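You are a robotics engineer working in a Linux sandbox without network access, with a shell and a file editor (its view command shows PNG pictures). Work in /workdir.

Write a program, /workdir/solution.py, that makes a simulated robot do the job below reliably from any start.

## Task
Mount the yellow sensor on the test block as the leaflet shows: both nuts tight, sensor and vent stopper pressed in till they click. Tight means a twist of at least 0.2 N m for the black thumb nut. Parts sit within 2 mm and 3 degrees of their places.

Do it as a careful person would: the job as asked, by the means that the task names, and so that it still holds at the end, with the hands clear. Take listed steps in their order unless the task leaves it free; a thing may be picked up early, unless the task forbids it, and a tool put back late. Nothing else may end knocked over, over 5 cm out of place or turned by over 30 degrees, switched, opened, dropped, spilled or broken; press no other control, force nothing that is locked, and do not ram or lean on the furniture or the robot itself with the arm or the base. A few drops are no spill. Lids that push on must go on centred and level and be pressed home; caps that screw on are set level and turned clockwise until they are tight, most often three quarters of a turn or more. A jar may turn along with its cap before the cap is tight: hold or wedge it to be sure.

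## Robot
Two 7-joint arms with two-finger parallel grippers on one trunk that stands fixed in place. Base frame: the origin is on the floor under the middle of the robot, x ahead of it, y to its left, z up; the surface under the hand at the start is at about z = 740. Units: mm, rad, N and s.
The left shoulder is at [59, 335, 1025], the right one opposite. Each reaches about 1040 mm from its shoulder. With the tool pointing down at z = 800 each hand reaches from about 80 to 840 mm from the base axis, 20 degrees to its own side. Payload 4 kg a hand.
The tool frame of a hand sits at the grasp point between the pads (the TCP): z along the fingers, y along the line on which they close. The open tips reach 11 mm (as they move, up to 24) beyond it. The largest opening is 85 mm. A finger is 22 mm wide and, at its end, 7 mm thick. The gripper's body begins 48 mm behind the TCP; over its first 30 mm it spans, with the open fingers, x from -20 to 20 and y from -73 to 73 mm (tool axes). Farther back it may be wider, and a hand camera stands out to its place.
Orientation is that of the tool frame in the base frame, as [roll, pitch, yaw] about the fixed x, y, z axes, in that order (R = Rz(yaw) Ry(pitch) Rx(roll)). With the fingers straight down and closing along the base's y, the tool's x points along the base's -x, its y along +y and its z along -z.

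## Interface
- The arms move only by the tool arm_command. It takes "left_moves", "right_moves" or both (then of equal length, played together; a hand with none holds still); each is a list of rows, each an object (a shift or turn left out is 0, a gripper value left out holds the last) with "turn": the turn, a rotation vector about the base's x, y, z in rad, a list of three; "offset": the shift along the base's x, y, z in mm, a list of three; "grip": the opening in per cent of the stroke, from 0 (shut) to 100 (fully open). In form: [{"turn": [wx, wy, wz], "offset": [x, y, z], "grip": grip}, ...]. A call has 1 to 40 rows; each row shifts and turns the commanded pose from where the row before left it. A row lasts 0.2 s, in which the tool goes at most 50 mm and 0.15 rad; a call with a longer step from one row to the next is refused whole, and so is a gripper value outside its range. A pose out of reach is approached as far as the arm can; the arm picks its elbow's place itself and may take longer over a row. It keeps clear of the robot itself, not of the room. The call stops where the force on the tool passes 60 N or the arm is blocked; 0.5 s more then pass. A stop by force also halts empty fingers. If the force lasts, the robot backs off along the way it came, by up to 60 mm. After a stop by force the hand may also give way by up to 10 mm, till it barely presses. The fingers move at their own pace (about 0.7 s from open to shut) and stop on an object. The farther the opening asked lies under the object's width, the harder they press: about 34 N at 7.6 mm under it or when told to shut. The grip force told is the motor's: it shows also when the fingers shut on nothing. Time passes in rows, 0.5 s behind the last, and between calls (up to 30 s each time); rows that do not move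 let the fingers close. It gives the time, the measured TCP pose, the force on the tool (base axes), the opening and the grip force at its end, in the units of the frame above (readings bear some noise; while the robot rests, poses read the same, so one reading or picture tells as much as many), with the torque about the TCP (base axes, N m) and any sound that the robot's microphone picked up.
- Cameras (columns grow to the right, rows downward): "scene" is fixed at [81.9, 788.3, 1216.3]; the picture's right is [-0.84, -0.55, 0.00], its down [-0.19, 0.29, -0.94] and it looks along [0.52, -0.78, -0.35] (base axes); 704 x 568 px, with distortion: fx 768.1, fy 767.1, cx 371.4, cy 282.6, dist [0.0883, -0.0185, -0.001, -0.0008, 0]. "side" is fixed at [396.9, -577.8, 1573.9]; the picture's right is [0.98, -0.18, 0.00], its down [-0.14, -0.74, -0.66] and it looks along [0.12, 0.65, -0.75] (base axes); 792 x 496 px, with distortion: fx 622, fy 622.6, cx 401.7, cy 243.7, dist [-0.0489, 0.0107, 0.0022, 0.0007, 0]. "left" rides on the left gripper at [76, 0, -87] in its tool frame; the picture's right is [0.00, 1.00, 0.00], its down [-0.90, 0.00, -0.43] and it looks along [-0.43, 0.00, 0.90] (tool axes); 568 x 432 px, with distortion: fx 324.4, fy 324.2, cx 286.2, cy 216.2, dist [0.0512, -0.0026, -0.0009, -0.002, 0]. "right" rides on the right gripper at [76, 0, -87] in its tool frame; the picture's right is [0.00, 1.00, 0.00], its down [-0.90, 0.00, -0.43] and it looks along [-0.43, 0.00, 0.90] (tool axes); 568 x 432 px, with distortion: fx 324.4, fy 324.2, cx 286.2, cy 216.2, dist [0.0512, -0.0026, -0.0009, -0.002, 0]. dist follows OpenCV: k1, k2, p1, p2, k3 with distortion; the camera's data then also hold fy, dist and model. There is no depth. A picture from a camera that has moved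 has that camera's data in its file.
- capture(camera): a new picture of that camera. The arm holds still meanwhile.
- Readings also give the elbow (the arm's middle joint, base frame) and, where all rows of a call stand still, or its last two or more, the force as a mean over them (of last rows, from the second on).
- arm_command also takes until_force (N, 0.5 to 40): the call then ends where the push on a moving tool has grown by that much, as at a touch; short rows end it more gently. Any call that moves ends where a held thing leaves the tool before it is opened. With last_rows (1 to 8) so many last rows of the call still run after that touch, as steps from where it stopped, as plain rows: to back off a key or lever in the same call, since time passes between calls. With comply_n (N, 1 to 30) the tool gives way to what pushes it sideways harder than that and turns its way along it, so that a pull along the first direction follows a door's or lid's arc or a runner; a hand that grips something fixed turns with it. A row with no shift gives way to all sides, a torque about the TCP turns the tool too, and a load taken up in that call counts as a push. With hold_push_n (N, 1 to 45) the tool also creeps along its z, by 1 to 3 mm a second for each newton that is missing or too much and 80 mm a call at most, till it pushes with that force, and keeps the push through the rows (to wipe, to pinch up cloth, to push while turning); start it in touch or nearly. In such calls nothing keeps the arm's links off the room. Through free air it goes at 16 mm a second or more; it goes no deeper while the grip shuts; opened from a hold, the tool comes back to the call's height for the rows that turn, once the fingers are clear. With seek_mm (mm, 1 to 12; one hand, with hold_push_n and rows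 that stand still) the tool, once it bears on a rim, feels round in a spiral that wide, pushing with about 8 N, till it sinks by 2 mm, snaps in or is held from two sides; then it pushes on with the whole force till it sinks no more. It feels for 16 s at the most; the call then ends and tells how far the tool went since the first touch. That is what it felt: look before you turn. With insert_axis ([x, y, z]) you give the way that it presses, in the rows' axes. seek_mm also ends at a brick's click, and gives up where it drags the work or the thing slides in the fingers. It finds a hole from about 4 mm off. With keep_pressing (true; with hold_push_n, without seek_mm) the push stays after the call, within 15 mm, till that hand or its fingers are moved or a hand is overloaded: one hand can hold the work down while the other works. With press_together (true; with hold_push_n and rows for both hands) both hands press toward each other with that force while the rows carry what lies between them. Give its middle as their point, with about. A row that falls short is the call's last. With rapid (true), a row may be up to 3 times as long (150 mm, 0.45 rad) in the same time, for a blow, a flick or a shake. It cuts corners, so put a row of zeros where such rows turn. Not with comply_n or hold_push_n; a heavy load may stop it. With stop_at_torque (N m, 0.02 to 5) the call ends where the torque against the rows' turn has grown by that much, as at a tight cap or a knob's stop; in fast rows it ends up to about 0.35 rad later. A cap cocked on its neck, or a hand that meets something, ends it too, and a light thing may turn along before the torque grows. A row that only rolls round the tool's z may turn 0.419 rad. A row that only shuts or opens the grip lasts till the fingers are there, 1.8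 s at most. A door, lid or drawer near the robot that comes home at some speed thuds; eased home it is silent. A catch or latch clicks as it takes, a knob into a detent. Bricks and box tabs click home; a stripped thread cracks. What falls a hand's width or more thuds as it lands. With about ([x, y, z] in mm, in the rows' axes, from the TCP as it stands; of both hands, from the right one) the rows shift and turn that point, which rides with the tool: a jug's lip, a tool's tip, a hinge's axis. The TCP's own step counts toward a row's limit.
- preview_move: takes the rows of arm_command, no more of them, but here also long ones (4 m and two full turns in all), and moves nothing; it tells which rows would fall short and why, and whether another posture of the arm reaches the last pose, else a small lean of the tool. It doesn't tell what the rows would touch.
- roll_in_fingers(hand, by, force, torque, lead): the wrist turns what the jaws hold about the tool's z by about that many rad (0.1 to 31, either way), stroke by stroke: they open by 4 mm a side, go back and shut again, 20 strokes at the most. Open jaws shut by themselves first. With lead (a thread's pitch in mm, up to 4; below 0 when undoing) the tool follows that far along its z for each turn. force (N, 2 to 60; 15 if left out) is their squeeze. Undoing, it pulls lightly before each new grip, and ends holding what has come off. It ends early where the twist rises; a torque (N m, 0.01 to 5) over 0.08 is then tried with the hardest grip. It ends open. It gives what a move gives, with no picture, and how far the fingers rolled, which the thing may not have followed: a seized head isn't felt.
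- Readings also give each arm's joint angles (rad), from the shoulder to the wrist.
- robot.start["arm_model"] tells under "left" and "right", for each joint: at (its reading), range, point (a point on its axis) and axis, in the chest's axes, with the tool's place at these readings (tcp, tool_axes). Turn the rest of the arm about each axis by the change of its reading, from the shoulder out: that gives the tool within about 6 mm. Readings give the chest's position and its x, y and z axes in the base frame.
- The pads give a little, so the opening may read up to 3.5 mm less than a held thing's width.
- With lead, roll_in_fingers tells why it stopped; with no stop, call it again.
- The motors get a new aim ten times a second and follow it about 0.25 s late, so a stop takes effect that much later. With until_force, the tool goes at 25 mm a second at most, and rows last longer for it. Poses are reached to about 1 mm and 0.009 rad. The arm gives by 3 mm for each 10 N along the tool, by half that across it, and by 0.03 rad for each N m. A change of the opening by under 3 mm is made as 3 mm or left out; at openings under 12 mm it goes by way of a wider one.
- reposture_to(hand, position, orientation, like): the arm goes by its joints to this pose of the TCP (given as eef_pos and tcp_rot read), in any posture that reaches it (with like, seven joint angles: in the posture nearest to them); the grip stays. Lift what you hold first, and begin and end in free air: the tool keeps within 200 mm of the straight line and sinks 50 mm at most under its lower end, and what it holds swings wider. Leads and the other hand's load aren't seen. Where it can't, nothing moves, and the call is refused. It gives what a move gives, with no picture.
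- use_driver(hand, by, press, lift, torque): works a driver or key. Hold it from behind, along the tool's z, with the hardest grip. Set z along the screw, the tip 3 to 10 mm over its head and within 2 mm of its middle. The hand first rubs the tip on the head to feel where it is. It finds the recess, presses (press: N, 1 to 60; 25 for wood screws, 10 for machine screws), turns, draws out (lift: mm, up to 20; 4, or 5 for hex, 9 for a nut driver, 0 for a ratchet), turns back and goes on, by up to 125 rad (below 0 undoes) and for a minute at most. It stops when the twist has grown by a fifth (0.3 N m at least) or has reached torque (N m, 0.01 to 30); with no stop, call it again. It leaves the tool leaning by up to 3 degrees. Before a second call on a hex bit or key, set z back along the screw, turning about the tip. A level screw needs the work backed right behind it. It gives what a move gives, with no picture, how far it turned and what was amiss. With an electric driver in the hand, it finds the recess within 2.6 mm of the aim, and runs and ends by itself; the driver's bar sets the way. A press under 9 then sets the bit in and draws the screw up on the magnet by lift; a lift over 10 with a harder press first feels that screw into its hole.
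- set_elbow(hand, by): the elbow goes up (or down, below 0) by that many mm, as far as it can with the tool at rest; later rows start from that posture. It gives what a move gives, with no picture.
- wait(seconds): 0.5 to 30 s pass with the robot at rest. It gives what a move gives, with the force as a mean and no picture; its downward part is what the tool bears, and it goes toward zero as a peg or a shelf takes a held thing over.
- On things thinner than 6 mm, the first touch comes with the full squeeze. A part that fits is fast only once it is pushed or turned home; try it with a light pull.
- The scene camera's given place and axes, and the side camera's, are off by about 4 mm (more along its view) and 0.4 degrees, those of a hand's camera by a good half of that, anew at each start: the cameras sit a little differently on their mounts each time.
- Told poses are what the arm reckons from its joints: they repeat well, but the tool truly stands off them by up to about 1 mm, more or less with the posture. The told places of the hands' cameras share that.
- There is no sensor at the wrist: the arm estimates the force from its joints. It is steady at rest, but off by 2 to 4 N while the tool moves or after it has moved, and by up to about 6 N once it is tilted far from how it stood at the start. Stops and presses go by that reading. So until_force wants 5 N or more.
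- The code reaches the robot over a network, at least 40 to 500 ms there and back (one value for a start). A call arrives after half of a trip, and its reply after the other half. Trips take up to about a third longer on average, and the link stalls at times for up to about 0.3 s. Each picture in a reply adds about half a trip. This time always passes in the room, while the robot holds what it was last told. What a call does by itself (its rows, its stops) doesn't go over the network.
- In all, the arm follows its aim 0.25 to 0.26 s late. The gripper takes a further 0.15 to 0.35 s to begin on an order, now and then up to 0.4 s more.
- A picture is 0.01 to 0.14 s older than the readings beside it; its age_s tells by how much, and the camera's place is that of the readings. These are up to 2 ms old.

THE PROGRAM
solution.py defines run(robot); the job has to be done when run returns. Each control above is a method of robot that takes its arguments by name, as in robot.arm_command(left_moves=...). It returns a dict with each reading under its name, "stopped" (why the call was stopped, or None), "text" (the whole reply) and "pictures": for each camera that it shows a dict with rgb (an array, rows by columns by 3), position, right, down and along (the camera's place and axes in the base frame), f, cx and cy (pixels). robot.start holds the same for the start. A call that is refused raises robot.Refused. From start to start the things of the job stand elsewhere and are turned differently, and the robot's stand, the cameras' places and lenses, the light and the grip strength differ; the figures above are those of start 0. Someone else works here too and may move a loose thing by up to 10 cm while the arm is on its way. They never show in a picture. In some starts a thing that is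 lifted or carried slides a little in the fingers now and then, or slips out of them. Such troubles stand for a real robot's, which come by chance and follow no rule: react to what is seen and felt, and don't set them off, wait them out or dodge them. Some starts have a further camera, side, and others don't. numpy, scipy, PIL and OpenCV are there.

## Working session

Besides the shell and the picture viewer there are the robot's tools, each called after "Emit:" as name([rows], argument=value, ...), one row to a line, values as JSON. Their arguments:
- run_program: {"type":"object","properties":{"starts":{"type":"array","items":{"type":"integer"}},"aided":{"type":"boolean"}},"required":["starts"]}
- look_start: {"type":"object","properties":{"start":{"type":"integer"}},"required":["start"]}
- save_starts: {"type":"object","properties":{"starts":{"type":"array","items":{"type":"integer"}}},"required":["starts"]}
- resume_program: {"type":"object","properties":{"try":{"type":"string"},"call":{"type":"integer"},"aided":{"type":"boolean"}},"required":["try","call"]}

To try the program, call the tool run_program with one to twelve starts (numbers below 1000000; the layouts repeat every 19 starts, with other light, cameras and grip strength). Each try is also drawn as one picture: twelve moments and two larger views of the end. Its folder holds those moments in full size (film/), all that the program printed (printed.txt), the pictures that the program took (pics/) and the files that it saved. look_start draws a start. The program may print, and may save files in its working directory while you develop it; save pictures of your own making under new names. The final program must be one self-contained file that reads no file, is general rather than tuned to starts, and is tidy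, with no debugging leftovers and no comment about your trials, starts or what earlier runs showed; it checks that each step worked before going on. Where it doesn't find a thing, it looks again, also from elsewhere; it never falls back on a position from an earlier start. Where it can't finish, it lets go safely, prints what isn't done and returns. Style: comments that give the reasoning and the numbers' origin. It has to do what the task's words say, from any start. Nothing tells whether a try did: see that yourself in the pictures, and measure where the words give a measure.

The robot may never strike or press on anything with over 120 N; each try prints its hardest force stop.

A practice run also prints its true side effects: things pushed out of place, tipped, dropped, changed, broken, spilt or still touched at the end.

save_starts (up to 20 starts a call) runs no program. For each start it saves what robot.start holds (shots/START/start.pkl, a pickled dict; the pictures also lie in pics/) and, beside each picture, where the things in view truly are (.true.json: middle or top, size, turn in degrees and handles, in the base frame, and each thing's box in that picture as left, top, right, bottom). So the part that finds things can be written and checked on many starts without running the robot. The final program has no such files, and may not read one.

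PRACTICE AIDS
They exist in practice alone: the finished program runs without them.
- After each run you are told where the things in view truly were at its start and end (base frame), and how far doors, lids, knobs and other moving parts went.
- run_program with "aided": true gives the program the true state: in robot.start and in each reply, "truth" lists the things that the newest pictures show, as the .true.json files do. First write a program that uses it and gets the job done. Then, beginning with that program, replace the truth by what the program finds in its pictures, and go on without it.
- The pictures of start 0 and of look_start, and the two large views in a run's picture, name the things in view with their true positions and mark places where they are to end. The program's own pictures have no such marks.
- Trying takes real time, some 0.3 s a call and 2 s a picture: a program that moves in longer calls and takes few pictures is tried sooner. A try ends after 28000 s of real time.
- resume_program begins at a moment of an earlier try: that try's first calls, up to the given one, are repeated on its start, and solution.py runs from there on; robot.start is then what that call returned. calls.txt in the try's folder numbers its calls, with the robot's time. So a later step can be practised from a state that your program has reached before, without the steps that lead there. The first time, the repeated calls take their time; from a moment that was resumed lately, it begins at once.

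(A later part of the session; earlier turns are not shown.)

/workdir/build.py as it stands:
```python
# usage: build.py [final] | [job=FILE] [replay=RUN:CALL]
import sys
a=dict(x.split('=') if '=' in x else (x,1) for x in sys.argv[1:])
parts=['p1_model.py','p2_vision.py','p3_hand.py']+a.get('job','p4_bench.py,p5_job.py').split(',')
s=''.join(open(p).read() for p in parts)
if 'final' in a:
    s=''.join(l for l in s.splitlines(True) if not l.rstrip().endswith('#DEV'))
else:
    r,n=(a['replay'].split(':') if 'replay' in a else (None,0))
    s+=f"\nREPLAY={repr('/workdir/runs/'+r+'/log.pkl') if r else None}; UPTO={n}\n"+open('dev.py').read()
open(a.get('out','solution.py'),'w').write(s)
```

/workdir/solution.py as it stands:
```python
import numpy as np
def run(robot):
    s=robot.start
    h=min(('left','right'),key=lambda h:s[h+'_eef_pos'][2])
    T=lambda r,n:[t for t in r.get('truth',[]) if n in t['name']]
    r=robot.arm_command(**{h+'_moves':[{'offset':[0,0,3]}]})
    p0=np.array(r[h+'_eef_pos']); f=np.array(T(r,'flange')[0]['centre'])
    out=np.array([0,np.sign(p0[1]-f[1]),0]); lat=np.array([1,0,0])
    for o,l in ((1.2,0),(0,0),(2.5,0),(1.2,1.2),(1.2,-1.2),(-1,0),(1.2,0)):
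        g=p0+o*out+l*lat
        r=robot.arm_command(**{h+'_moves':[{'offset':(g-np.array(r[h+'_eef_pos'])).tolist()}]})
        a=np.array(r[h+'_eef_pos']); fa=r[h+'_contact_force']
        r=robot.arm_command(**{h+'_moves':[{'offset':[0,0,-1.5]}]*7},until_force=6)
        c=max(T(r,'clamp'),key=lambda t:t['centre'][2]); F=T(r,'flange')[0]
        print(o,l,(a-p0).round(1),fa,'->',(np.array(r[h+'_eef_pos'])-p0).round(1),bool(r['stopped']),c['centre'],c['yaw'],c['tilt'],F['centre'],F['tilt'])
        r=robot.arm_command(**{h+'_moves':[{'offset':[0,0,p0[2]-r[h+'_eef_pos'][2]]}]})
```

Emit:
resume_program(try="016_start7", call=71, aided=true)

```text
start 7: the program ran to its end; ended at 199 s after 22 calls; force stops 0; side effects: kf claw0 is still touched; picture: runs/018_start7/film.png
truly, at the start (base frame, mm): centring ring middle [590.0, 167.0, 745.0], turned 175.0 degrees; adapter flange middle [480.0, 67.0, 755.0], turned -51.0 degrees; claw clamp middle [431.0, -180.0, 749.0], turned 63.0 degrees; claw clamp middle [378.0, -332.0, 749.0], turned 10.0 degrees; black thumb nut middle [666.0, -169.0, 748.0], turned 77.0 degrees; black thumb nut middle [621.0, -348.0, 748.0], turned -4.0 degrees; yellow sensor middle [674.0, 98.0, 756.0], turned -125.0 degrees; vent stopper middle [789.0, -98.0, 749.0], turned -174.0 degrees; red scrap tray middle [610.0, 360.0, 754.0], turned -90.0 degrees; sensor stand middle [720.0, -10.0, 751.0], turned -90.0 degrees
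truly, at the end (base frame, mm): centring ring middle [580.0, -119.0, 776.0], turned 144.0 degrees; adapter flange middle [581.0, -120.0, 793.0], turned -69.0 degrees; claw clamp middle [579.0, -83.0, 794.0], turned 90.0 degrees; claw clamp middle [378.0, -332.0, 749.0], turned 10.0 degrees; black thumb nut middle [666.0, -169.0, 748.0], turned 77.0 degrees; black thumb nut middle [621.0, -348.0, 748.0], turned -4.0 degrees; yellow sensor middle [674.0, 98.0, 756.0], turned -125.0 degrees; vent stopper middle [789.0, -98.0, 749.0], turned -174.0 degrees; sensor stand middle [720.0, -10.0, 751.0], turned -90.0 degrees; sensor leaflet middle [917.0, -183.0, 873.0], turned -92.0 degrees; silver end plate middle [430.0, -810.0, 755.0], turned -90.0 degrees; red scrap tray middle [610.0, 360.0, 754.0], turned -90.0 degrees
1.2 0 [ 0.6  0.9 -0.4] [1.2, -0.3, 0.1] -> [  0.5   0.5 -10.3] False [580.0, -83.0, 785.0] 90.0 0 [581.0, -120.0, 793.0] 0
0 0 [ 0.3  0.5 -0.3] [2.9, -0.2, -0.6] -> [ 0.2  0.  -2.2] True [579.0, -84.0, 794.0] 90.0 0 [581.0, -120.0, 793.0] 0
2.5 0 [0.3 0.9 0.3] [2.9, -4.3, -0.6] -> [ 0.6  1.  -2.2] True [580.0, -83.0, 794.0] 90.0 0 [581.0, -120.0, 793.0] 0
1.2 1.2 [0.6 1.1 0.8] [4.6, -5.8, -1.1] -> [ 0.4  0.8 -2.1] True [580.0, -83.0, 794.0] 90.0 0 [581.0, -120.0, 793.0] 0
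1.2 -1.2 [0.3 1.  0.7] [6.6, -7.0, -2.2] -> [ 0.3  1.  -2.3] True [580.0, -83.0, 794.0] 90.0 0 [581.0, -120.0, 793.0] 0
-1 0 [0.2 0.9 0.3] [5.9, -4.4, -1.2] -> [ 0.3  0.5 -2.1] True [579.0, -83.0, 794.0] 90.0 0 [581.0, -120.0, 793.0] 0
1.2 0 [0.2 0.7 0.2] [6.8, -5.5, -1.4] -> [ 0.2  0.6 -2.3] True [579.0, -83.0, 794.0] 90.0 0 [581.0, -120.0, 793.0] 0
```

Emit:
resume_program(try="016_start6", call=118, aided=true)

```text
start 6: the program ran to its end; ended at 260 s after 22 calls; force stops 0; side effects: kf claw1 is still touched; picture: runs/019_start6/film.png
truly, at the start (base frame, mm): centring ring middle [520.0, 89.0, 745.0], turned 36.0 degrees; adapter flange middle [725.0, 244.0, 755.0], turned -59.0 degrees; claw clamp middle [737.0, -81.0, 749.0], turned -116.0 degrees; claw clamp middle [766.0, -157.0, 749.0], turned -99.0 degrees; black thumb nut middle [511.0, -179.0, 748.0], turned 112.0 degrees; black thumb nut middle [729.0, -215.0, 748.0], turned 132.0 degrees; yellow sensor middle [537.0, 167.0, 756.0], turned 8.0 degrees; vent stopper middle [766.0, 2.0, 749.0], turned -83.0 degrees; sensor stand middle [770.0, 90.0, 751.0], turned -90.0 degrees; red scrap tray middle [660.0, 460.0, 754.0], turned -90.0 degrees
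truly, at the end (base frame, mm): centring ring middle [630.0, -20.0, 776.0], turned 23.0 degrees; adapter flange middle [630.0, -20.0, 793.0], turned -90.0 degrees; claw clamp middle [630.0, 16.0, 783.0], turned 90.0 degrees; claw clamp middle [629.0, -56.0, 796.0], turned -90.0 degrees; black thumb nut middle [511.0, -179.0, 748.0], turned 112.0 degrees; black thumb nut middle [729.0, -215.0, 748.0], turned 132.0 degrees; yellow sensor middle [537.0, 167.0, 756.0], turned 8.0 degrees; vent stopper middle [766.0, 2.0, 749.0], turned -83.0 degrees; sensor stand middle [770.0, 90.0, 751.0], turned -90.0 degrees; sensor leaflet middle [966.0, -9.0, 873.0], turned -87.0 degrees; red scrap tray middle [660.0, 460.0, 754.0], turned -90.0 degrees
1.2 0 [ 0.3 -1.1 -0.3] [1.1, -0.5, 0.3] -> [ 0.2 -1.5 -2.5] True [630.0, -57.0, 794.0] -90.0 0 [630.0, -20.0, 793.0] 0
0 0 [-0.3 -0.1  0. ] [1.4, -0.6, -0.5] -> [  0.3  -0.3 -10.2] False [630.0, -55.0, 786.0] -90.0 0 [630.0, -20.0, 793.0] 0
2.5 0 [ 0.  -1.3 -0.4] [0.7, 1.1, -1.3] -> [ 0.3 -1.3 -2.3] True [630.0, -57.0, 793.0] -90.0 0 [630.0, -20.0, 793.0] 0
1.2 1.2 [ 0.9 -1.2  0.4] [0.0, 0.8, -1.1] -> [ 1.  -1.4 -2.3] True [630.0, -57.0, 794.0] -90.0 0 [630.0, -20.0, 793.0] 0
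1.2 -1.2 [ 0.2 -1.4  0.8] [2.6, 1.5, -2.2] -> [ 0.  -1.4 -2.2] True [629.0, -56.0, 794.0] -90.0 0 [630.0, -20.0, 793.0] 0
-1 0 [-0.2 -0.3  1.2] [1.1, -1.2, -1.7] -> [-0.3 -0.2 -2.4] True [629.0, -55.0, 794.0] -90.0 0 [630.0, -20.0, 793.0] 0
1.2 0 [-0.2 -1.1  0.6] [0.3, -1.2, -2.1] -> [ -0.3  -0.9 -10.3] False [629.0, -56.0, 786.0] -90.0 0 [630.0, -20.0, 793.0] 0
```

```bash
cd /workdir && ls && wc -l p*.py dev.py build.py
```

```text
build.py
cal0.npy
cal1.py
cal13.npy
cal2.py
cal3.py
cal4.py
collect.py
dev.py
geo.py
lib.py
mont.py
obs
off.py
old
ortho0.py
p1_model.py
p2_vision.py
p3_hand.py
p4_bench.py
p5_job.py
pics
runs
shots
show_starts.py
solution.py
start0
t1.py
t2.py
t3.py
t4.py
t5.py
t_cal.py
t_cal2.py
t_cal3.py
t_det0.py
t_dims.py
t_dims2.py
t_hand.py
t_pad.py
t_plan.py
truth_all.py
v
vis0.py
x_cal.py
x_rim.py
x_show.py
x_survey.py
  277 p1_model.py
  279 p2_vision.py
  128 p3_hand.py
  305 p4_bench.py
  246 p5_job.py
   51 dev.py
   11 build.py
 1297 total
```

```bash
cd /workdir && cat p1_model.py
```

```text
"""Mount the yellow sensor on the test block, in the order of the leaflet.

Centring ring, adapter flange, two claw clamps, two thumb nuts, sensor, vent stopper.
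Everything is found in the hand cameras' pictures: colour proposes a thing, then the edges of
its model are fitted to the picture. Units are mm, rad and N; poses are 4 x 4 matrices.
"""
import collections
import functools
import itertools

import cv2
import numpy as np
from scipy.spatial.transform import Rotation

# ---------------------------------------------------------------------------- geometry

TABLE = 740.0                                   # from the robot's description
UP = np.array([0.0, 0.0, 1.0])
DOWN = np.diag([-1.0, 1.0, -1.0])               # tool axes with the fingers straight down
inv = np.linalg.inv
norm = np.linalg.norm


def turn(vector):
    return Rotation.from_rotvec(vector).as_matrix()


def turn_of(matrix):
    return Rotation.from_matrix(matrix[:3, :3]).as_rotvec()


def frame(axes=np.eye(3), at=(0, 0, 0)):
    pose = np.eye(4)
    pose[:3, :3], pose[:3, 3] = axes, at
    return pose


def shifted(pose, by):
    return frame(pose[:3, :3], pose[:3, 3] + by)


def apply(pose, points):
    return np.asarray(points) @ pose[:3, :3].T + pose[:3, 3]


def unit(vectors):
    return vectors / np.maximum(norm(vectors, axis=-1, keepdims=True), 1e-9)


def angle_between(a, b):
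    return float(np.arccos(np.clip(unit(a) @ unit(b), -1, 1)))


def wrap(angle):
    return (angle + np.pi) % (2 * np.pi) - np.pi


# A wire is a table of points with a tangent and a radius each. With radius 0 it is a sharp
# edge; otherwise it is the core of a round bar, whose outline depends on the point of view.

def arc(radius, z, centre=(0, 0), span=(0, 2 * np.pi), bar=0.0, count=40):
    a = span[0] + (span[1] - span[0]) * (np.arange(count) + 0.5) / count
    return np.c_[centre[0] + radius * np.cos(a), centre[1] + radius * np.sin(a), 0 * a + z,
                 -np.sin(a), np.cos(a), 0 * a, 0 * a + bar]


def line(a, b, count, bar=0.0):
    a, b = np.array(a, float), np.array(b, float)
    steps = (np.arange(count)[:, None] + 0.5) / count
    return np.c_[a + steps * (b - a), np.tile(unit(b - a), (count, 1)), np.full(count, bar)]


def rod(radius, z0, z1, count, centre=(0, 0)):
    return np.vstack([line((*centre, z0), (*centre, z1), count, s * radius) for s in (1, -1)])


def rectangle(hx, hy, corner):
    """The straight parts of a rounded rectangle at z = 0, a point every 5 mm."""
    x, y = hx - corner, hy - corner
    return np.vstack([line((s * hx, -y, 0), (s * hx, y, 0), int(y / 2.5)) for s in (1, -1)]
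                     + [line((-x, s * hy, 0), (x, s * hy, 0), int(x / 2.5)) for s in (1, -1)])


# A solid is a function that gives the distance of points from it (negative inside).

def outside(a, b):
    """The distance from the corner where a and b, the distances beyond two faces, are both 0."""
    return np.hypot(np.maximum(a, 0), np.maximum(b, 0)) + np.minimum(np.maximum(a, b), 0)


def cylinder(radius, z0, z1, centre=(0, 0)):
    return lambda p: outside(np.hypot(p[..., 0] - centre[0], p[..., 1] - centre[1]) - radius,
                             np.abs(p[..., 2] - (z0 + z1) / 2) - (z1 - z0) / 2)


def cuboid(low, high, corner=0.0):
    """A box whose upright edges are rounded by that radius."""
    def distance(points):
        x, y, z = np.moveaxis(np.abs(points - np.add(low, high) / 2) - np.subtract(high, low) / 2, -1, 0)
        return outside(outside(x + corner, y + corner) - corner, z)
    return distance


def union(*solids):
    return lambda p: np.minimum.reduce([solid(p) for solid in solids])


def without(solid, hollow):
    return lambda p: np.maximum(solid(p), -hollow(p))


# ---------------------------------------------------------------------------- the things

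class Shape:
    """A kind of thing. All sizes were measured by fitting these models to close pictures.

    wires, solid  its edges and its body, in its own frame
    colour        the colour class (see View.colours) of the patch by which it is spotted
    middle        the middle of that patch, which is also the pivot of its pose
    patch, halo   half sizes (or radii from..to) of the patch and of the bare table round it
    rest          the height of its origin when it rests on the table
    symmetric     turning it about its z changes nothing
    lying         it rests on its side, with its z level
    """

    def __init__(self, name, wires, solid, colour=None, middle=(0, 0, 0), patch=None, halo=None,
                 rest=0.0, symmetric=True, lying=False):
        self.name, self.wires, self.solid = name, np.vstack(wires), solid
        self.colour, self.middle = colour, np.array(middle, float)
        self.patch, self.halo, self.rest = patch, halo, rest
        self.symmetric, self.lying = symmetric, lying

    def cloud(self):
        """Points just under its surface, 3 mm apart."""
        low, high = self.wires[:, :3].min(0) - 42, self.wires[:, :3].max(0) + 42
        grid = np.mgrid[low[0]:high[0]:3, low[1]:high[1]:3, low[2]:high[2]:3].reshape(3, -1).T
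        return grid[np.abs(self.solid(grid) + 1.4) < 1.6]

    def resting(self, xy, yaw, table):
        """Its pose on the table with the middle over xy."""
        axes = turn(yaw * UP) @ turn([0, np.pi / 2 if self.lying else 0, 0])
        origin = np.r_[xy[:2], 0] - axes @ self.middle
        return frame(axes, [origin[0], origin[1], table + self.rest])


class Thing:
    def __init__(self, shape, pose, support=1.0):
        self.shape, self.pose, self.support = shape, pose, support

    @property
    def middle(self):
        return apply(self.pose, self.shape.middle)

    @property
    def cloud(self):
        return apply(self.pose, self.shape.cloud)

    def distance(self, points):
        return self.shape.solid(apply(inv(self.pose), points))

    def near(self, things, gap):
        """Those of the other things that come within about that gap of its middle."""
        return [thing for thing in things if thing is not self and thing.distance(self.middle) < gap]


# The block's frame lies in the middle of its top face, with y from the vent to the port.
PORT, VENT, STUDS = (0, 15), (0, -77), ((0, 57), (0, -27))
BLOCK = Shape(
    'test block',
    [rectangle(42, 105, 7), arc(21, 0, PORT), arc(5.2, 0, VENT, count=20)]
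    + [rod(3, 3, 26, 8, stud) for stud in STUDS]
    + [arc(3, 29.2, stud, count=10) for stud in STUDS],
    union(cuboid((-42, -105, -34), (42, 105, 0)), cuboid((-52, -130, -34), (52, 130, -26)),
          cuboid((42, -9, -34), (72, 9, -6)), cuboid((70, -17, -34), (82, 17, 0)),    # pipe, cap
          *[cylinder(3, 0, 29.2, stud) for stud in STUDS]),
    'grey', patch=(38, 100), halo=(75, 155), rest=34, symmetric=False)
STAND = Shape(
    'sensor stand', [rectangle(25, 55, 1), arc(7, 0, (0, 28), count=20), arc(5, 0, (0, -32), count=16)],
    cuboid((-25, -55, -22), (25, 55, 0)),
    'grey', patch=(21, 51), halo=(40, 70), rest=22, symmetric=False)
# Ring, flange, clamp and nut have their origin at the foot, under the middle of their hole.
RING = Shape(
    'centring ring',
    [arc(22.25, 5, bar=s * 2.85, count=60) for s in (1, -1)]
    + [arc(radius, z) for radius, z in ((17.35, 0), (17.35, 10), (19.9, 0.8), (19.9, 9.2))],
    union(lambda p: np.hypot(np.hypot(p[..., 0], p[..., 1]) - 22.25, p[..., 2] - 5) - 2.75,
          without(cylinder(19.4, 0.8, 9.2), cylinder(17.8, -9, 19))),
    'grey', (0, 0, 7), (18, 24), (29, 35))
FLANGE = Shape(
    'adapter flange',
    [arc(27.5, 6, count=70), arc(27.5, 0, count=50), arc(20.3, 0),
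     arc(11.1, 30, count=30), arc(7.3, 30, count=20), rod(11.6, 13, 28, 6)],
    union(cylinder(27.4, 0, 6), cylinder(11.1, 6, 29.8)),
    'grey', (0, 0, 6), (13, 25), (33, 39))
CLAMP = Shape(                                  # x points to its hollow end, which faces the flange
    'claw clamp',
    [wire for z in (0, 18.2) for wire in (line((-11, -10.5, z), (-11, 10.5, z), 12), arc(3.45, z, count=18))]
    + [arc(radius, z, (42.55, 0), (np.pi - half, np.pi + half), count=12)
       for radius, z, half in ((22, 18.2, 0.35), (22, 10.5, 0.35), (28.45, 0, 0.5))]
    + [wire for s in (1, -1) for wire in (
        *[line((-6.5, s * 15, z), (18, s * 15, z), 12) for z in (0, 18.2)],
        *[arc(4.2, z, (-6.8, s * 10.8), (s * np.pi / 2, s * np.pi), count=3) for z in (0, 18.2)],
        *[arc(4.2, z, (18.7, s * 10.8), (0, s * 1.5), count=4) for z in (10.5, 18.2)],
        rod(4.2, 1, 17, 8, (-6.8, s * 10.8)), rod(4.2, 11.5, 17, 3, (18.7, s * 10.8)),
        line((18.3, s * 15, 1), (18.3, s * 15, 9.5), 5))],
    without(cuboid((-11, -15, 0), (22.9, 15, 18.2), 4.2),
            union(cylinder(22, -9, 29, (42.55, 0)), cylinder(28.45, -9, 10.5, (42.55, 0)))),
    'red', (5, 0, 15), (0, 12), (28, 34), symmetric=False)
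NUT = Shape(
    'thumb nut',
    [arc(12.6, 15.9), arc(3.3, 15.9, count=16), arc(12.6, 5.1, count=32), rod(13.1, 6, 15, 5),
     arc(6.9, 0, count=24), arc(3.7, 0, count=14), rod(6.9, 1, 4, 2)],
    union(cylinder(12.5, 5.3, 15.8), cylinder(6.8, 0, 6)),
    'grey', (0, 0, 12), (0, 10), (19, 25))
# Sensor and stopper have their origin at the shoulder; the stem points along -z.
SENSOR = Shape(
    'yellow sensor',
    [rod(16.05, 2, 53, 18), arc(15.9, 0), arc(16.2, 15.85), arc(16.2, 42.05), arc(15.2, 55.55),
     rod(6, -12, -1, 6), arc(5, -16, count=14), rod(6.3, 57, 63, 3), arc(6.3, 63.8, count=14)],
    union(cylinder(15.9, 0, 54.6), cylinder(5, -16, 0), cylinder(6.3, 0, 63.7)),
    'yellow', (0, 0, 29), (0, 10), (26, 44), rest=16.2, lying=True)
STOPPER = Shape(
    'vent stopper',
    [rod(9, 1, 13, 10), arc(9, 0, count=30), arc(8, 15.9, count=30), rod(3.95, -9, -1, 7),
     arc(3, -12.1, count=14)],
    union(cylinder(8.9, 0, 14.7), cylinder(3.2, -11.8, 0)),
    'green', (0, 0, 8), (0, 6), (17, 23), rest=9, lying=True)

# ---------------------------------------------------------------------------- the gripper

# The hand camera in the tool frame, as the pictures' own data give it.
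CAMERA_MOUNT = frame([[0, -0.9028, -0.4301], [1, 0, 0], [0, -0.4301, 0.9028]], [75.7, 0, -87.7])
FULL_OPENING = 85.0


def tip_length(opening):
    """How far the tips reach beyond the TCP before they bear: 10.2 when open (their give of
    about 0.8 taken off), and more as they swing forward on their 57 mm links."""
    return 10.2 + np.sqrt(57.15 ** 2 - (opening / 2 - 5.2) ** 2) - 43.3


def finger_boxes(opening):
    """Pad, its backing and the links of both fingers, as (low, high) corners in the tool frame."""
    y, tip = opening / 2, tip_length(opening)
    boxes = [((-11, y, tip - 38), (11, y + 7, tip)), ((-10, y + 7, tip - 44), (10, y + 14, tip - 6)),
             ((-16, y, tip - 60), (16, y + 34, tip - 41)), ((-20, y, tip - 90), (20, 75, tip - 55))]
    return boxes + [((x0, -y1, z0), (x1, -y0, z1)) for (x0, y0, z0), (x1, y1, z1) in boxes]


# Palm, camera, the box opposite to it, the wrist's own camera housing, and the wrist.
HAND_BOXES = [((-20, -40, -100), (20, 40, -47)), ((60, -16, -118), (100, 16, -81)),
              ((-56, -20, -122), (-30, 20, -82)), ((30, -50, -175), (82, 50, -135)),
              ((-42, -42, -310), (42, 42, -100))]


def box_points(low, high, spacing):
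    """Points on the faces of a box."""
    axes = [np.linspace(a, b, int(np.ceil((b - a) / spacing)) + 1) for a, b in zip(low, high)]
    points = np.stack(np.meshgrid(*axes, indexing='ij'), -1).reshape(-1, 3)
    return points[(np.isclose(points, low) | np.isclose(points, high)).any(1)]


def finger_points(opening):
    return np.vstack([box_points(*box, 7 if k % 4 < 2 else 14)
                      for k, box in enumerate(finger_boxes(opening))])


HAND_POINTS = np.vstack([box_points(*box, 25) for box in HAND_BOXES])
# The edges of the open pads in the hand's own picture (the mean over many camera mounts).
OPEN_PADS = Shape(
    'open pads',
    [line(a * np.array([1, s, 1]), b * np.array([1, s, 1]), count) for s in (1, -1) for a, b, count in (
        ((11, 44.5, 7), (11, 48, 7), 8), ((8, 42.35, 9.8), (-7, 42.35, 9.8), 10),
        ((-11, 42.65, 7), (-11, 42.65, -20), 12), ((11, 49.15, 5), (11, 49.2, -25), 12),
        ((11, 44.1, 5), (11, 44.1, -25), 12), ((11, 44.6, -27), (11, 48.3, -27), 8))],
    None)
```

```bash
cd /workdir && cat p2_vision.py
```

```text
# ---------------------------------------------------------------------------- pictures

def sample(image, pixels):
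    pixels = pixels.astype(np.float32)
    return cv2.remap(image, pixels[..., 0], pixels[..., 1], cv2.INTER_LINEAR)


class View:
    """One picture of a hand camera. Its pose is steadier than the arm's readings (0.15 mm
    against 0.6 mm), so the tool's pose at that moment is taken from it, too."""

    def __init__(self, picture, opening, mount_error):
        self.lens = [picture[key] for key in ('f', 'fy', 'cx', 'cy', 'dist')]
        axes = np.array([picture['right'], picture['down'], picture['along']]).T
        self.told = frame(turn(turn_of(axes)), picture['position'])
        self.tool = self.told @ inv(CAMERA_MOUNT)
        self.camera = self.told @ mount_error
        self.rgb = picture['rgb'].astype(np.float32)
        smooth = cv2.GaussianBlur(self.rgb, (0, 0), 0.7)
        self.slope = [cv2.Sobel(smooth, -1, dx, 1 - dx, scale=1 / 8) for dx in (1, 0)]
        self.clear = np.zeros(self.rgb.shape[:2], np.uint8)      # where no finger is in the way
        self.clear[4:-4, 4:-4] = 1
        for box in finger_boxes(opening):
            pixels = self.project(apply(self.tool, box_points(*box, 100)))
            hull = cv2.convexHull(np.clip(pixels, -2000, 2000).astype(np.int32))
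            cv2.fillConvexPoly(self.clear, hull, 0)
        self.clear = cv2.erode(self.clear, np.ones((7, 7), np.uint8))
        self.colours = self.classify()

    def project(self, points, camera=None):
        fx, fy, cx, cy, (k1, k2, p1, p2, _) = self.lens
        local = apply(inv(self.camera if camera is None else camera), points)
        depth = np.maximum(local[..., 2], 1)
        x, y = local[..., 0] / depth, local[..., 1] / depth
        r2 = np.minimum(x * x + y * y, 2)       # the lens model holds only inside the picture
        gain = 1 + k1 * r2 + k2 * r2 * r2
        xy, xx, yy = np.clip(x * y, -2, 2), np.minimum(x * x, 2), np.minimum(y * y, 2)
        return np.stack([fx * (x * gain + 2 * p1 * xy + p2 * (r2 + 2 * xx)) + cx,
                         fy * (y * gain + p1 * (r2 + 2 * yy) + 2 * p2 * xy) + cy], -1)

    def classify(self):
        """Colour classes from ratios of the channels, which shade and exposure leave alone.

        Greenness is about 0 on grey things, 0.06 to 0.25 on the table and over 0.33 on the
        stopper; warmth (red over blue, less the camera's cast) is over 1 on red and yellow.
        """
        log = np.log(cv2.GaussianBlur(self.rgb, (0, 0), 1.0) + 4)
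        green = log[..., 1] - (log[..., 0] + log[..., 2]) / 2
        warm = log[..., 0] - log[..., 2]
        table = (green > 0.06) & (green < 0.3) & (np.abs(warm) < 0.5)
        if table.any():
            warm = warm - np.median(warm[table])
        return {'table': table, 'grey': (green <= 0.06) & (warm < 0.6),
                'red': (warm > 0.6) & (green < 0), 'yellow': (warm > 0.6) & (green > 0.1),
                'green': (green >= 0.3) & (warm < 0.4)}

    def shows(self, points):
        return sample(self.clear, self.project(points).reshape(1, -1, 2))[0] > 0

    def cover(self, things):
        """The pixels that these things take up."""
        covered = np.zeros(self.clear.shape, np.uint8)
        for thing in things:
            columns, rows = np.round(self.project(thing.cloud)).astype(int).T
            inside = (columns >= 0) & (columns < covered.shape[1]) & (rows >= 0) & (rows < covered.shape[0])
            dots = np.zeros_like(covered)
            dots[rows[inside], columns[inside]] = 1
            size = 2 * int(3 * self.lens[0] / norm(thing.middle - self.camera[:3, 3]) + 1) + 1
            covered |= cv2.dilate(dots, np.ones((size, size), np.uint8))
        return covered > 0

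    def outline(self, wires, pose, camera=None):
        """The places and tangents, in the base frame, of the edges that these wires show."""
        points, tangents = apply(pose, wires[:, :3]), wires[:, 3:6] @ pose[:3, :3].T
        eye = (self.camera if camera is None else camera)[:3, 3]
        return points + wires[:, 6:] * unit(np.cross(tangents, eye - points)), tangents

    def visible_wires(self, thing, others=()):
        """The thing's wires that neither it, the other things nor the fingers hide."""
        wires = thing.shape.wires
        if thing.shape.solid is None:
            return wires
        points, _ = self.outline(wires, thing.pose)
        steps = np.r_[np.arange(1, 15, 1.0), np.arange(15, 90, 2.5)][:, None]
        rays = points[:, None] + unit(self.camera[:3, 3] - points)[:, None] * steps
        seen = self.shows(points) & (thing.distance(rays).min(1) > -0.25)
        for other in others:
            seen &= other.distance(rays).min(1) > 1
        return wires[seen]

    def normals(self, wires, pose):
        points, tangents = self.outline(wires, pose)
        pixels = self.project(points)
        along = unit(self.project(points + 0.1 * tangents) - pixels)
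        return pixels, along, along[:, ::-1] * [-1, 1]

    def contrast(self, pixels, normal):
        """Grey levels per pixel across the edge, for each colour; pixels is (edges, trials, 2)."""
        return (sample(self.slope[0], pixels) * normal[:, None, :1]
                + sample(self.slope[1], pixels) * normal[:, None, 1:])

    def find_edges(self, wires, pose, reach):
        """For each wire point the nearest strong edge across it: place, normal and weight."""
        pixels, along, normal = self.normals(wires, pose)
        offsets = np.arange(-reach, reach + 0.01, 0.25)
        across = pixels[:, None] + normal[:, None] * offsets[:, None]
        slope = sum(self.contrast(across + k * along[:, None], normal) for k in (-1, 0, 1))
        slope = cv2.GaussianBlur(norm(slope, axis=2) / 5.2, (7, 1), 1.5)
        peaks = np.zeros(slope.shape)
        peaks[:, 1:-1] = (slope[:, 1:-1] >= slope[:, :-2]) & (slope[:, 1:-1] > slope[:, 2:])
        merit = peaks * slope * np.exp(-0.5 * (offsets / (0.6 * reach)) ** 2)
        best = np.clip(merit.argmax(1), 1, len(offsets) - 2)
        a, b, c = (slope[np.arange(len(best)), best + k] for k in (-1, 0, 1))
        offset = offsets[best] + 0.25 * np.clip(0.5 * (a - c) / np.minimum(a - 2 * b + c, -1e-6), -1, 1)
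        strength = b * (merit.max(1) > 0)       # grain alone gives about 0.5
        return pixels + normal * offset[:, None], normal, strength ** 2 / (strength ** 2 + 2.0 ** 2)


# ---------------------------------------------------------------------------- fitting

def solve(scene, spread, reaches):
    """Fit unknowns so that model edges fall on picture edges (robust Gauss-Newton).

    scene(x) lists (view, camera pose, thing, things that may hide it); spread is how far each
    unknown may be from 0; reaches are the search widths of the rounds, in pixels.
    Returns x and the support: the share of the visible edges that the pictures confirm.
    """
    spread = np.array(spread, float)
    z = np.zeros(len(spread))
    for reach in reaches:
        found = []
        for k, (view, camera, thing, others) in enumerate(scene(z * spread)):
            view.camera = camera
            wires = view.visible_wires(thing, others)
            if len(wires) >= 8:
                found.append((k, wires, *view.find_edges(wires, thing.pose, reach)))
        if not found:
            return z * spread, 0.0

        def misses(trial):
            rows, gaps = scene(trial * spread), []
            for k, wires, pixels, normal, _ in found:
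                view, camera, thing, _ = rows[k]
                points, _ = view.outline(wires, thing.pose, camera)
                gaps.append(((view.project(points, camera) - pixels) * normal).sum(1))
            return np.concatenate(gaps)

        trust = np.concatenate([row[4] for row in found])
        miss = misses(z)
        slopes = np.array([(misses(z + 1e-3 * e) - miss) / 1e-3 for e in np.eye(len(z))]).T
        step = np.zeros(len(z))
        for _ in range(8):
            weight = trust / (1 + ((miss + slopes @ step) / max(0.5, reach / 5)) ** 2)
            step = -np.linalg.solve(slopes.T @ (slopes * weight[:, None]) + np.eye(len(z)),
                                    slopes.T @ (weight * miss) + z)
        z = z + step
    return z * spread, float(np.mean(trust * np.exp(-0.5 * (misses(z) / 0.8) ** 2)))


def nudged(thing, x, axes=np.eye(3)):
    """The thing shifted by x[:3] and turned about its middle by x[3:], along the given axes."""
    rotation = turn(axes @ x[3:6]) @ thing.pose[:3, :3]
    return Thing(thing.shape, frame(rotation, thing.middle + axes @ x[:3] - rotation @ thing.shape.middle))


def fit(view, thing, spread, axes=np.eye(3), others=(), reaches=(4, 3, 2, 2)):
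    x, support = solve(lambda x: [(view, view.camera, nudged(thing, x, axes), others)], spread, reaches)
    fitted = nudged(thing, x, axes)
    fitted.support = support
    return fitted


def sweep(view, guesses, span, plane=np.eye(3)[:2]):
    """Slide each guess in the plane by up to span mm; return them with the best-matching first."""
    ranked = []
    for guess in guesses:
        wires = view.visible_wires(guess)
        if len(wires) < 20:
            continue
        pixel = norm(guess.middle - view.camera[:3, 3]) / view.lens[0]
        steps = np.linspace(-span, span, 2 * int(min(span / (1.5 * pixel), 10)) + 3)
        shifts = np.array([(x, y) for x in steps for y in steps]) @ plane
        points, _ = view.outline(wires, guess.pose)
        slope = norm(view.contrast(view.project(points[:, None] + shifts), view.normals(wires, guess.pose)[2]), axis=2)
        merit = (slope / (slope + 8)).mean(0)
        ranked.append(Thing(guess.shape, shifted(guess.pose, shifts[merit.argmax()]), merit.max()))
    return sorted(ranked, key=lambda thing: -thing.support)


def fit_resting(view, thing, others=()):
    """Refine a thing that rests on the table: free in x, y and yaw, nearly fixed otherwise."""
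    return fit(view, thing, [5, 5, 0.1, 0.001, 0.001, 0.2], others=others)


# ---------------------------------------------------------------------------- finding things

# The stretch of bench that the arms can work on, as a map with 2 mm cells.
CELL = 2.0
MAP = np.stack(np.meshgrid(np.arange(260, 1040, CELL), np.arange(-620, 620, CELL), indexing='ij'), -1)
# True things get a support of 0.6 to 0.95; a model laid on something else stays under 0.5.
SURE = 0.55


def from_above(view, masks, height):
    """Masks of the picture drawn onto the map at that height."""
    pixels = view.project(np.dstack([MAP, np.full(MAP.shape[:2], height)]))
    return [sample(mask.astype(np.float32), pixels) for mask in masks]


def stencils(shape, yaw):
    """Weights that average over the shape's patch and over its halo."""
    half = int((np.hypot(*shape.halo) if shape in (BLOCK, STAND) else shape.halo[1]) / CELL)
    x, y = np.mgrid[-half:half + 1, -half:half + 1] * CELL
    if shape in (BLOCK, STAND):
        u, v = np.abs(x * np.cos(yaw) + y * np.sin(yaw)), np.abs(y * np.cos(yaw) - x * np.sin(yaw))
        masks = [(u < shape.patch[0]) & (v < shape.patch[1]),
                 np.abs(np.maximum(u - shape.halo[0], v - shape.halo[1]) + 4) < 4]
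    else:
        masks = [(np.hypot(x, y) >= low) & (np.hypot(x, y) <= high) for low, high in (shape.patch, shape.halo)]
    return [(mask / mask.sum()).astype(np.float32) for mask in masks]


def spot(view, shape, table, known):
    """Places (x, y, yaw) where the shape's colour lies with bare table round it, best first."""
    open_to_view = (view.clear > 0) & ~view.cover(known)
    colour, bare, shown = from_above(
        view, (view.colours[shape.colour] & open_to_view, view.colours['table'] & open_to_view, open_to_view),
        shape.resting((0, 0), 0, table)[2] @ np.r_[shape.middle, 1])
    yaws = np.arange(0, np.pi, np.pi / 16) if shape in (BLOCK, STAND) else [0.0]
    merits = []
    for yaw in yaws:
        patch, halo = stencils(shape, yaw)
        filled, patch_shown, free, halo_shown = (
            cv2.filter2D(image, -1, kernel, borderType=cv2.BORDER_CONSTANT)
            for image, kernel in ((colour, patch), (shown, patch), (bare, halo), (shown, halo)))
        filled, free = filled / np.maximum(patch_shown, 0.8), free / np.maximum(halo_shown, 0.45)
        merits.append(np.where((filled > 0.55) & (free > 0.55), filled + free, 0))
    merit, places = np.max(merits, 0), []
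    while merit.max() > 0 and len(places) < (2 if shape in (BLOCK, STAND) else 5):
        cell = np.unravel_index(merit.argmax(), merit.shape)
        gap = norm(MAP - MAP[cell], axis=-1)
        places.append((*MAP[(merit > merit[cell] - 0.02) & (gap < 15)].mean(0),
                       yaws[np.argmax([m[cell] for m in merits])]))
        merit[gap < max(shape.patch[1], 22)] = 0
    return places


def settle(view, guesses, span, others):
    """The best fit near any of the guesses. Most things look much the same end for end, so
    the best one is tried that way round, too."""
    fits = [fit_resting(view, guess, others) for guess in sweep(view, guesses, span)[:3]]
    best = max(fits, key=lambda thing: thing.support, default=Thing(guesses[0].shape, guesses[0].pose, 0))
    if best.support > 0.3 and (best.shape.lying or not best.shape.symmetric):
        turned = nudged(best, np.r_[0, 0, 0, np.pi * UP])
        best = max([best] + [fit_resting(view, guess, others) for guess in sweep(view, [turned], 3)],
                   key=lambda thing: thing.support)
    return best


def detect(view, shape, table, known):
    """All things of that shape that rest on the table in this picture, apart from known ones."""
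    found = []
    for x, y, yaw in spot(view, shape, table, known):
        if shape in (BLOCK, STAND):
            yaws = yaw + np.radians(np.arange(-9, 10, 3))
        else:
            yaws = [0] if shape.symmetric and not shape.lying else np.radians(np.arange(0, 360, 10))
        guesses = [Thing(shape, shape.resting((x, y), a, table)) for a in yaws]
        if shape is BLOCK:                      # its foot plate is grey, too, and longer
            guesses = [Thing(shape, guess.pose @ frame(turn(end * UP), (0, along, 0)))
                       for guess in guesses for along in (0, 28, -28) for end in (0, np.pi)]
        if guesses[0].near(known + found, 6):
            continue
        best = settle(view, guesses, 14 if shape in (BLOCK, STAND) else 7, guesses[0].near(known + found, 60))
        if best.support > SURE and not best.near(known + found, 6):
            found.append(best)
    return found
```

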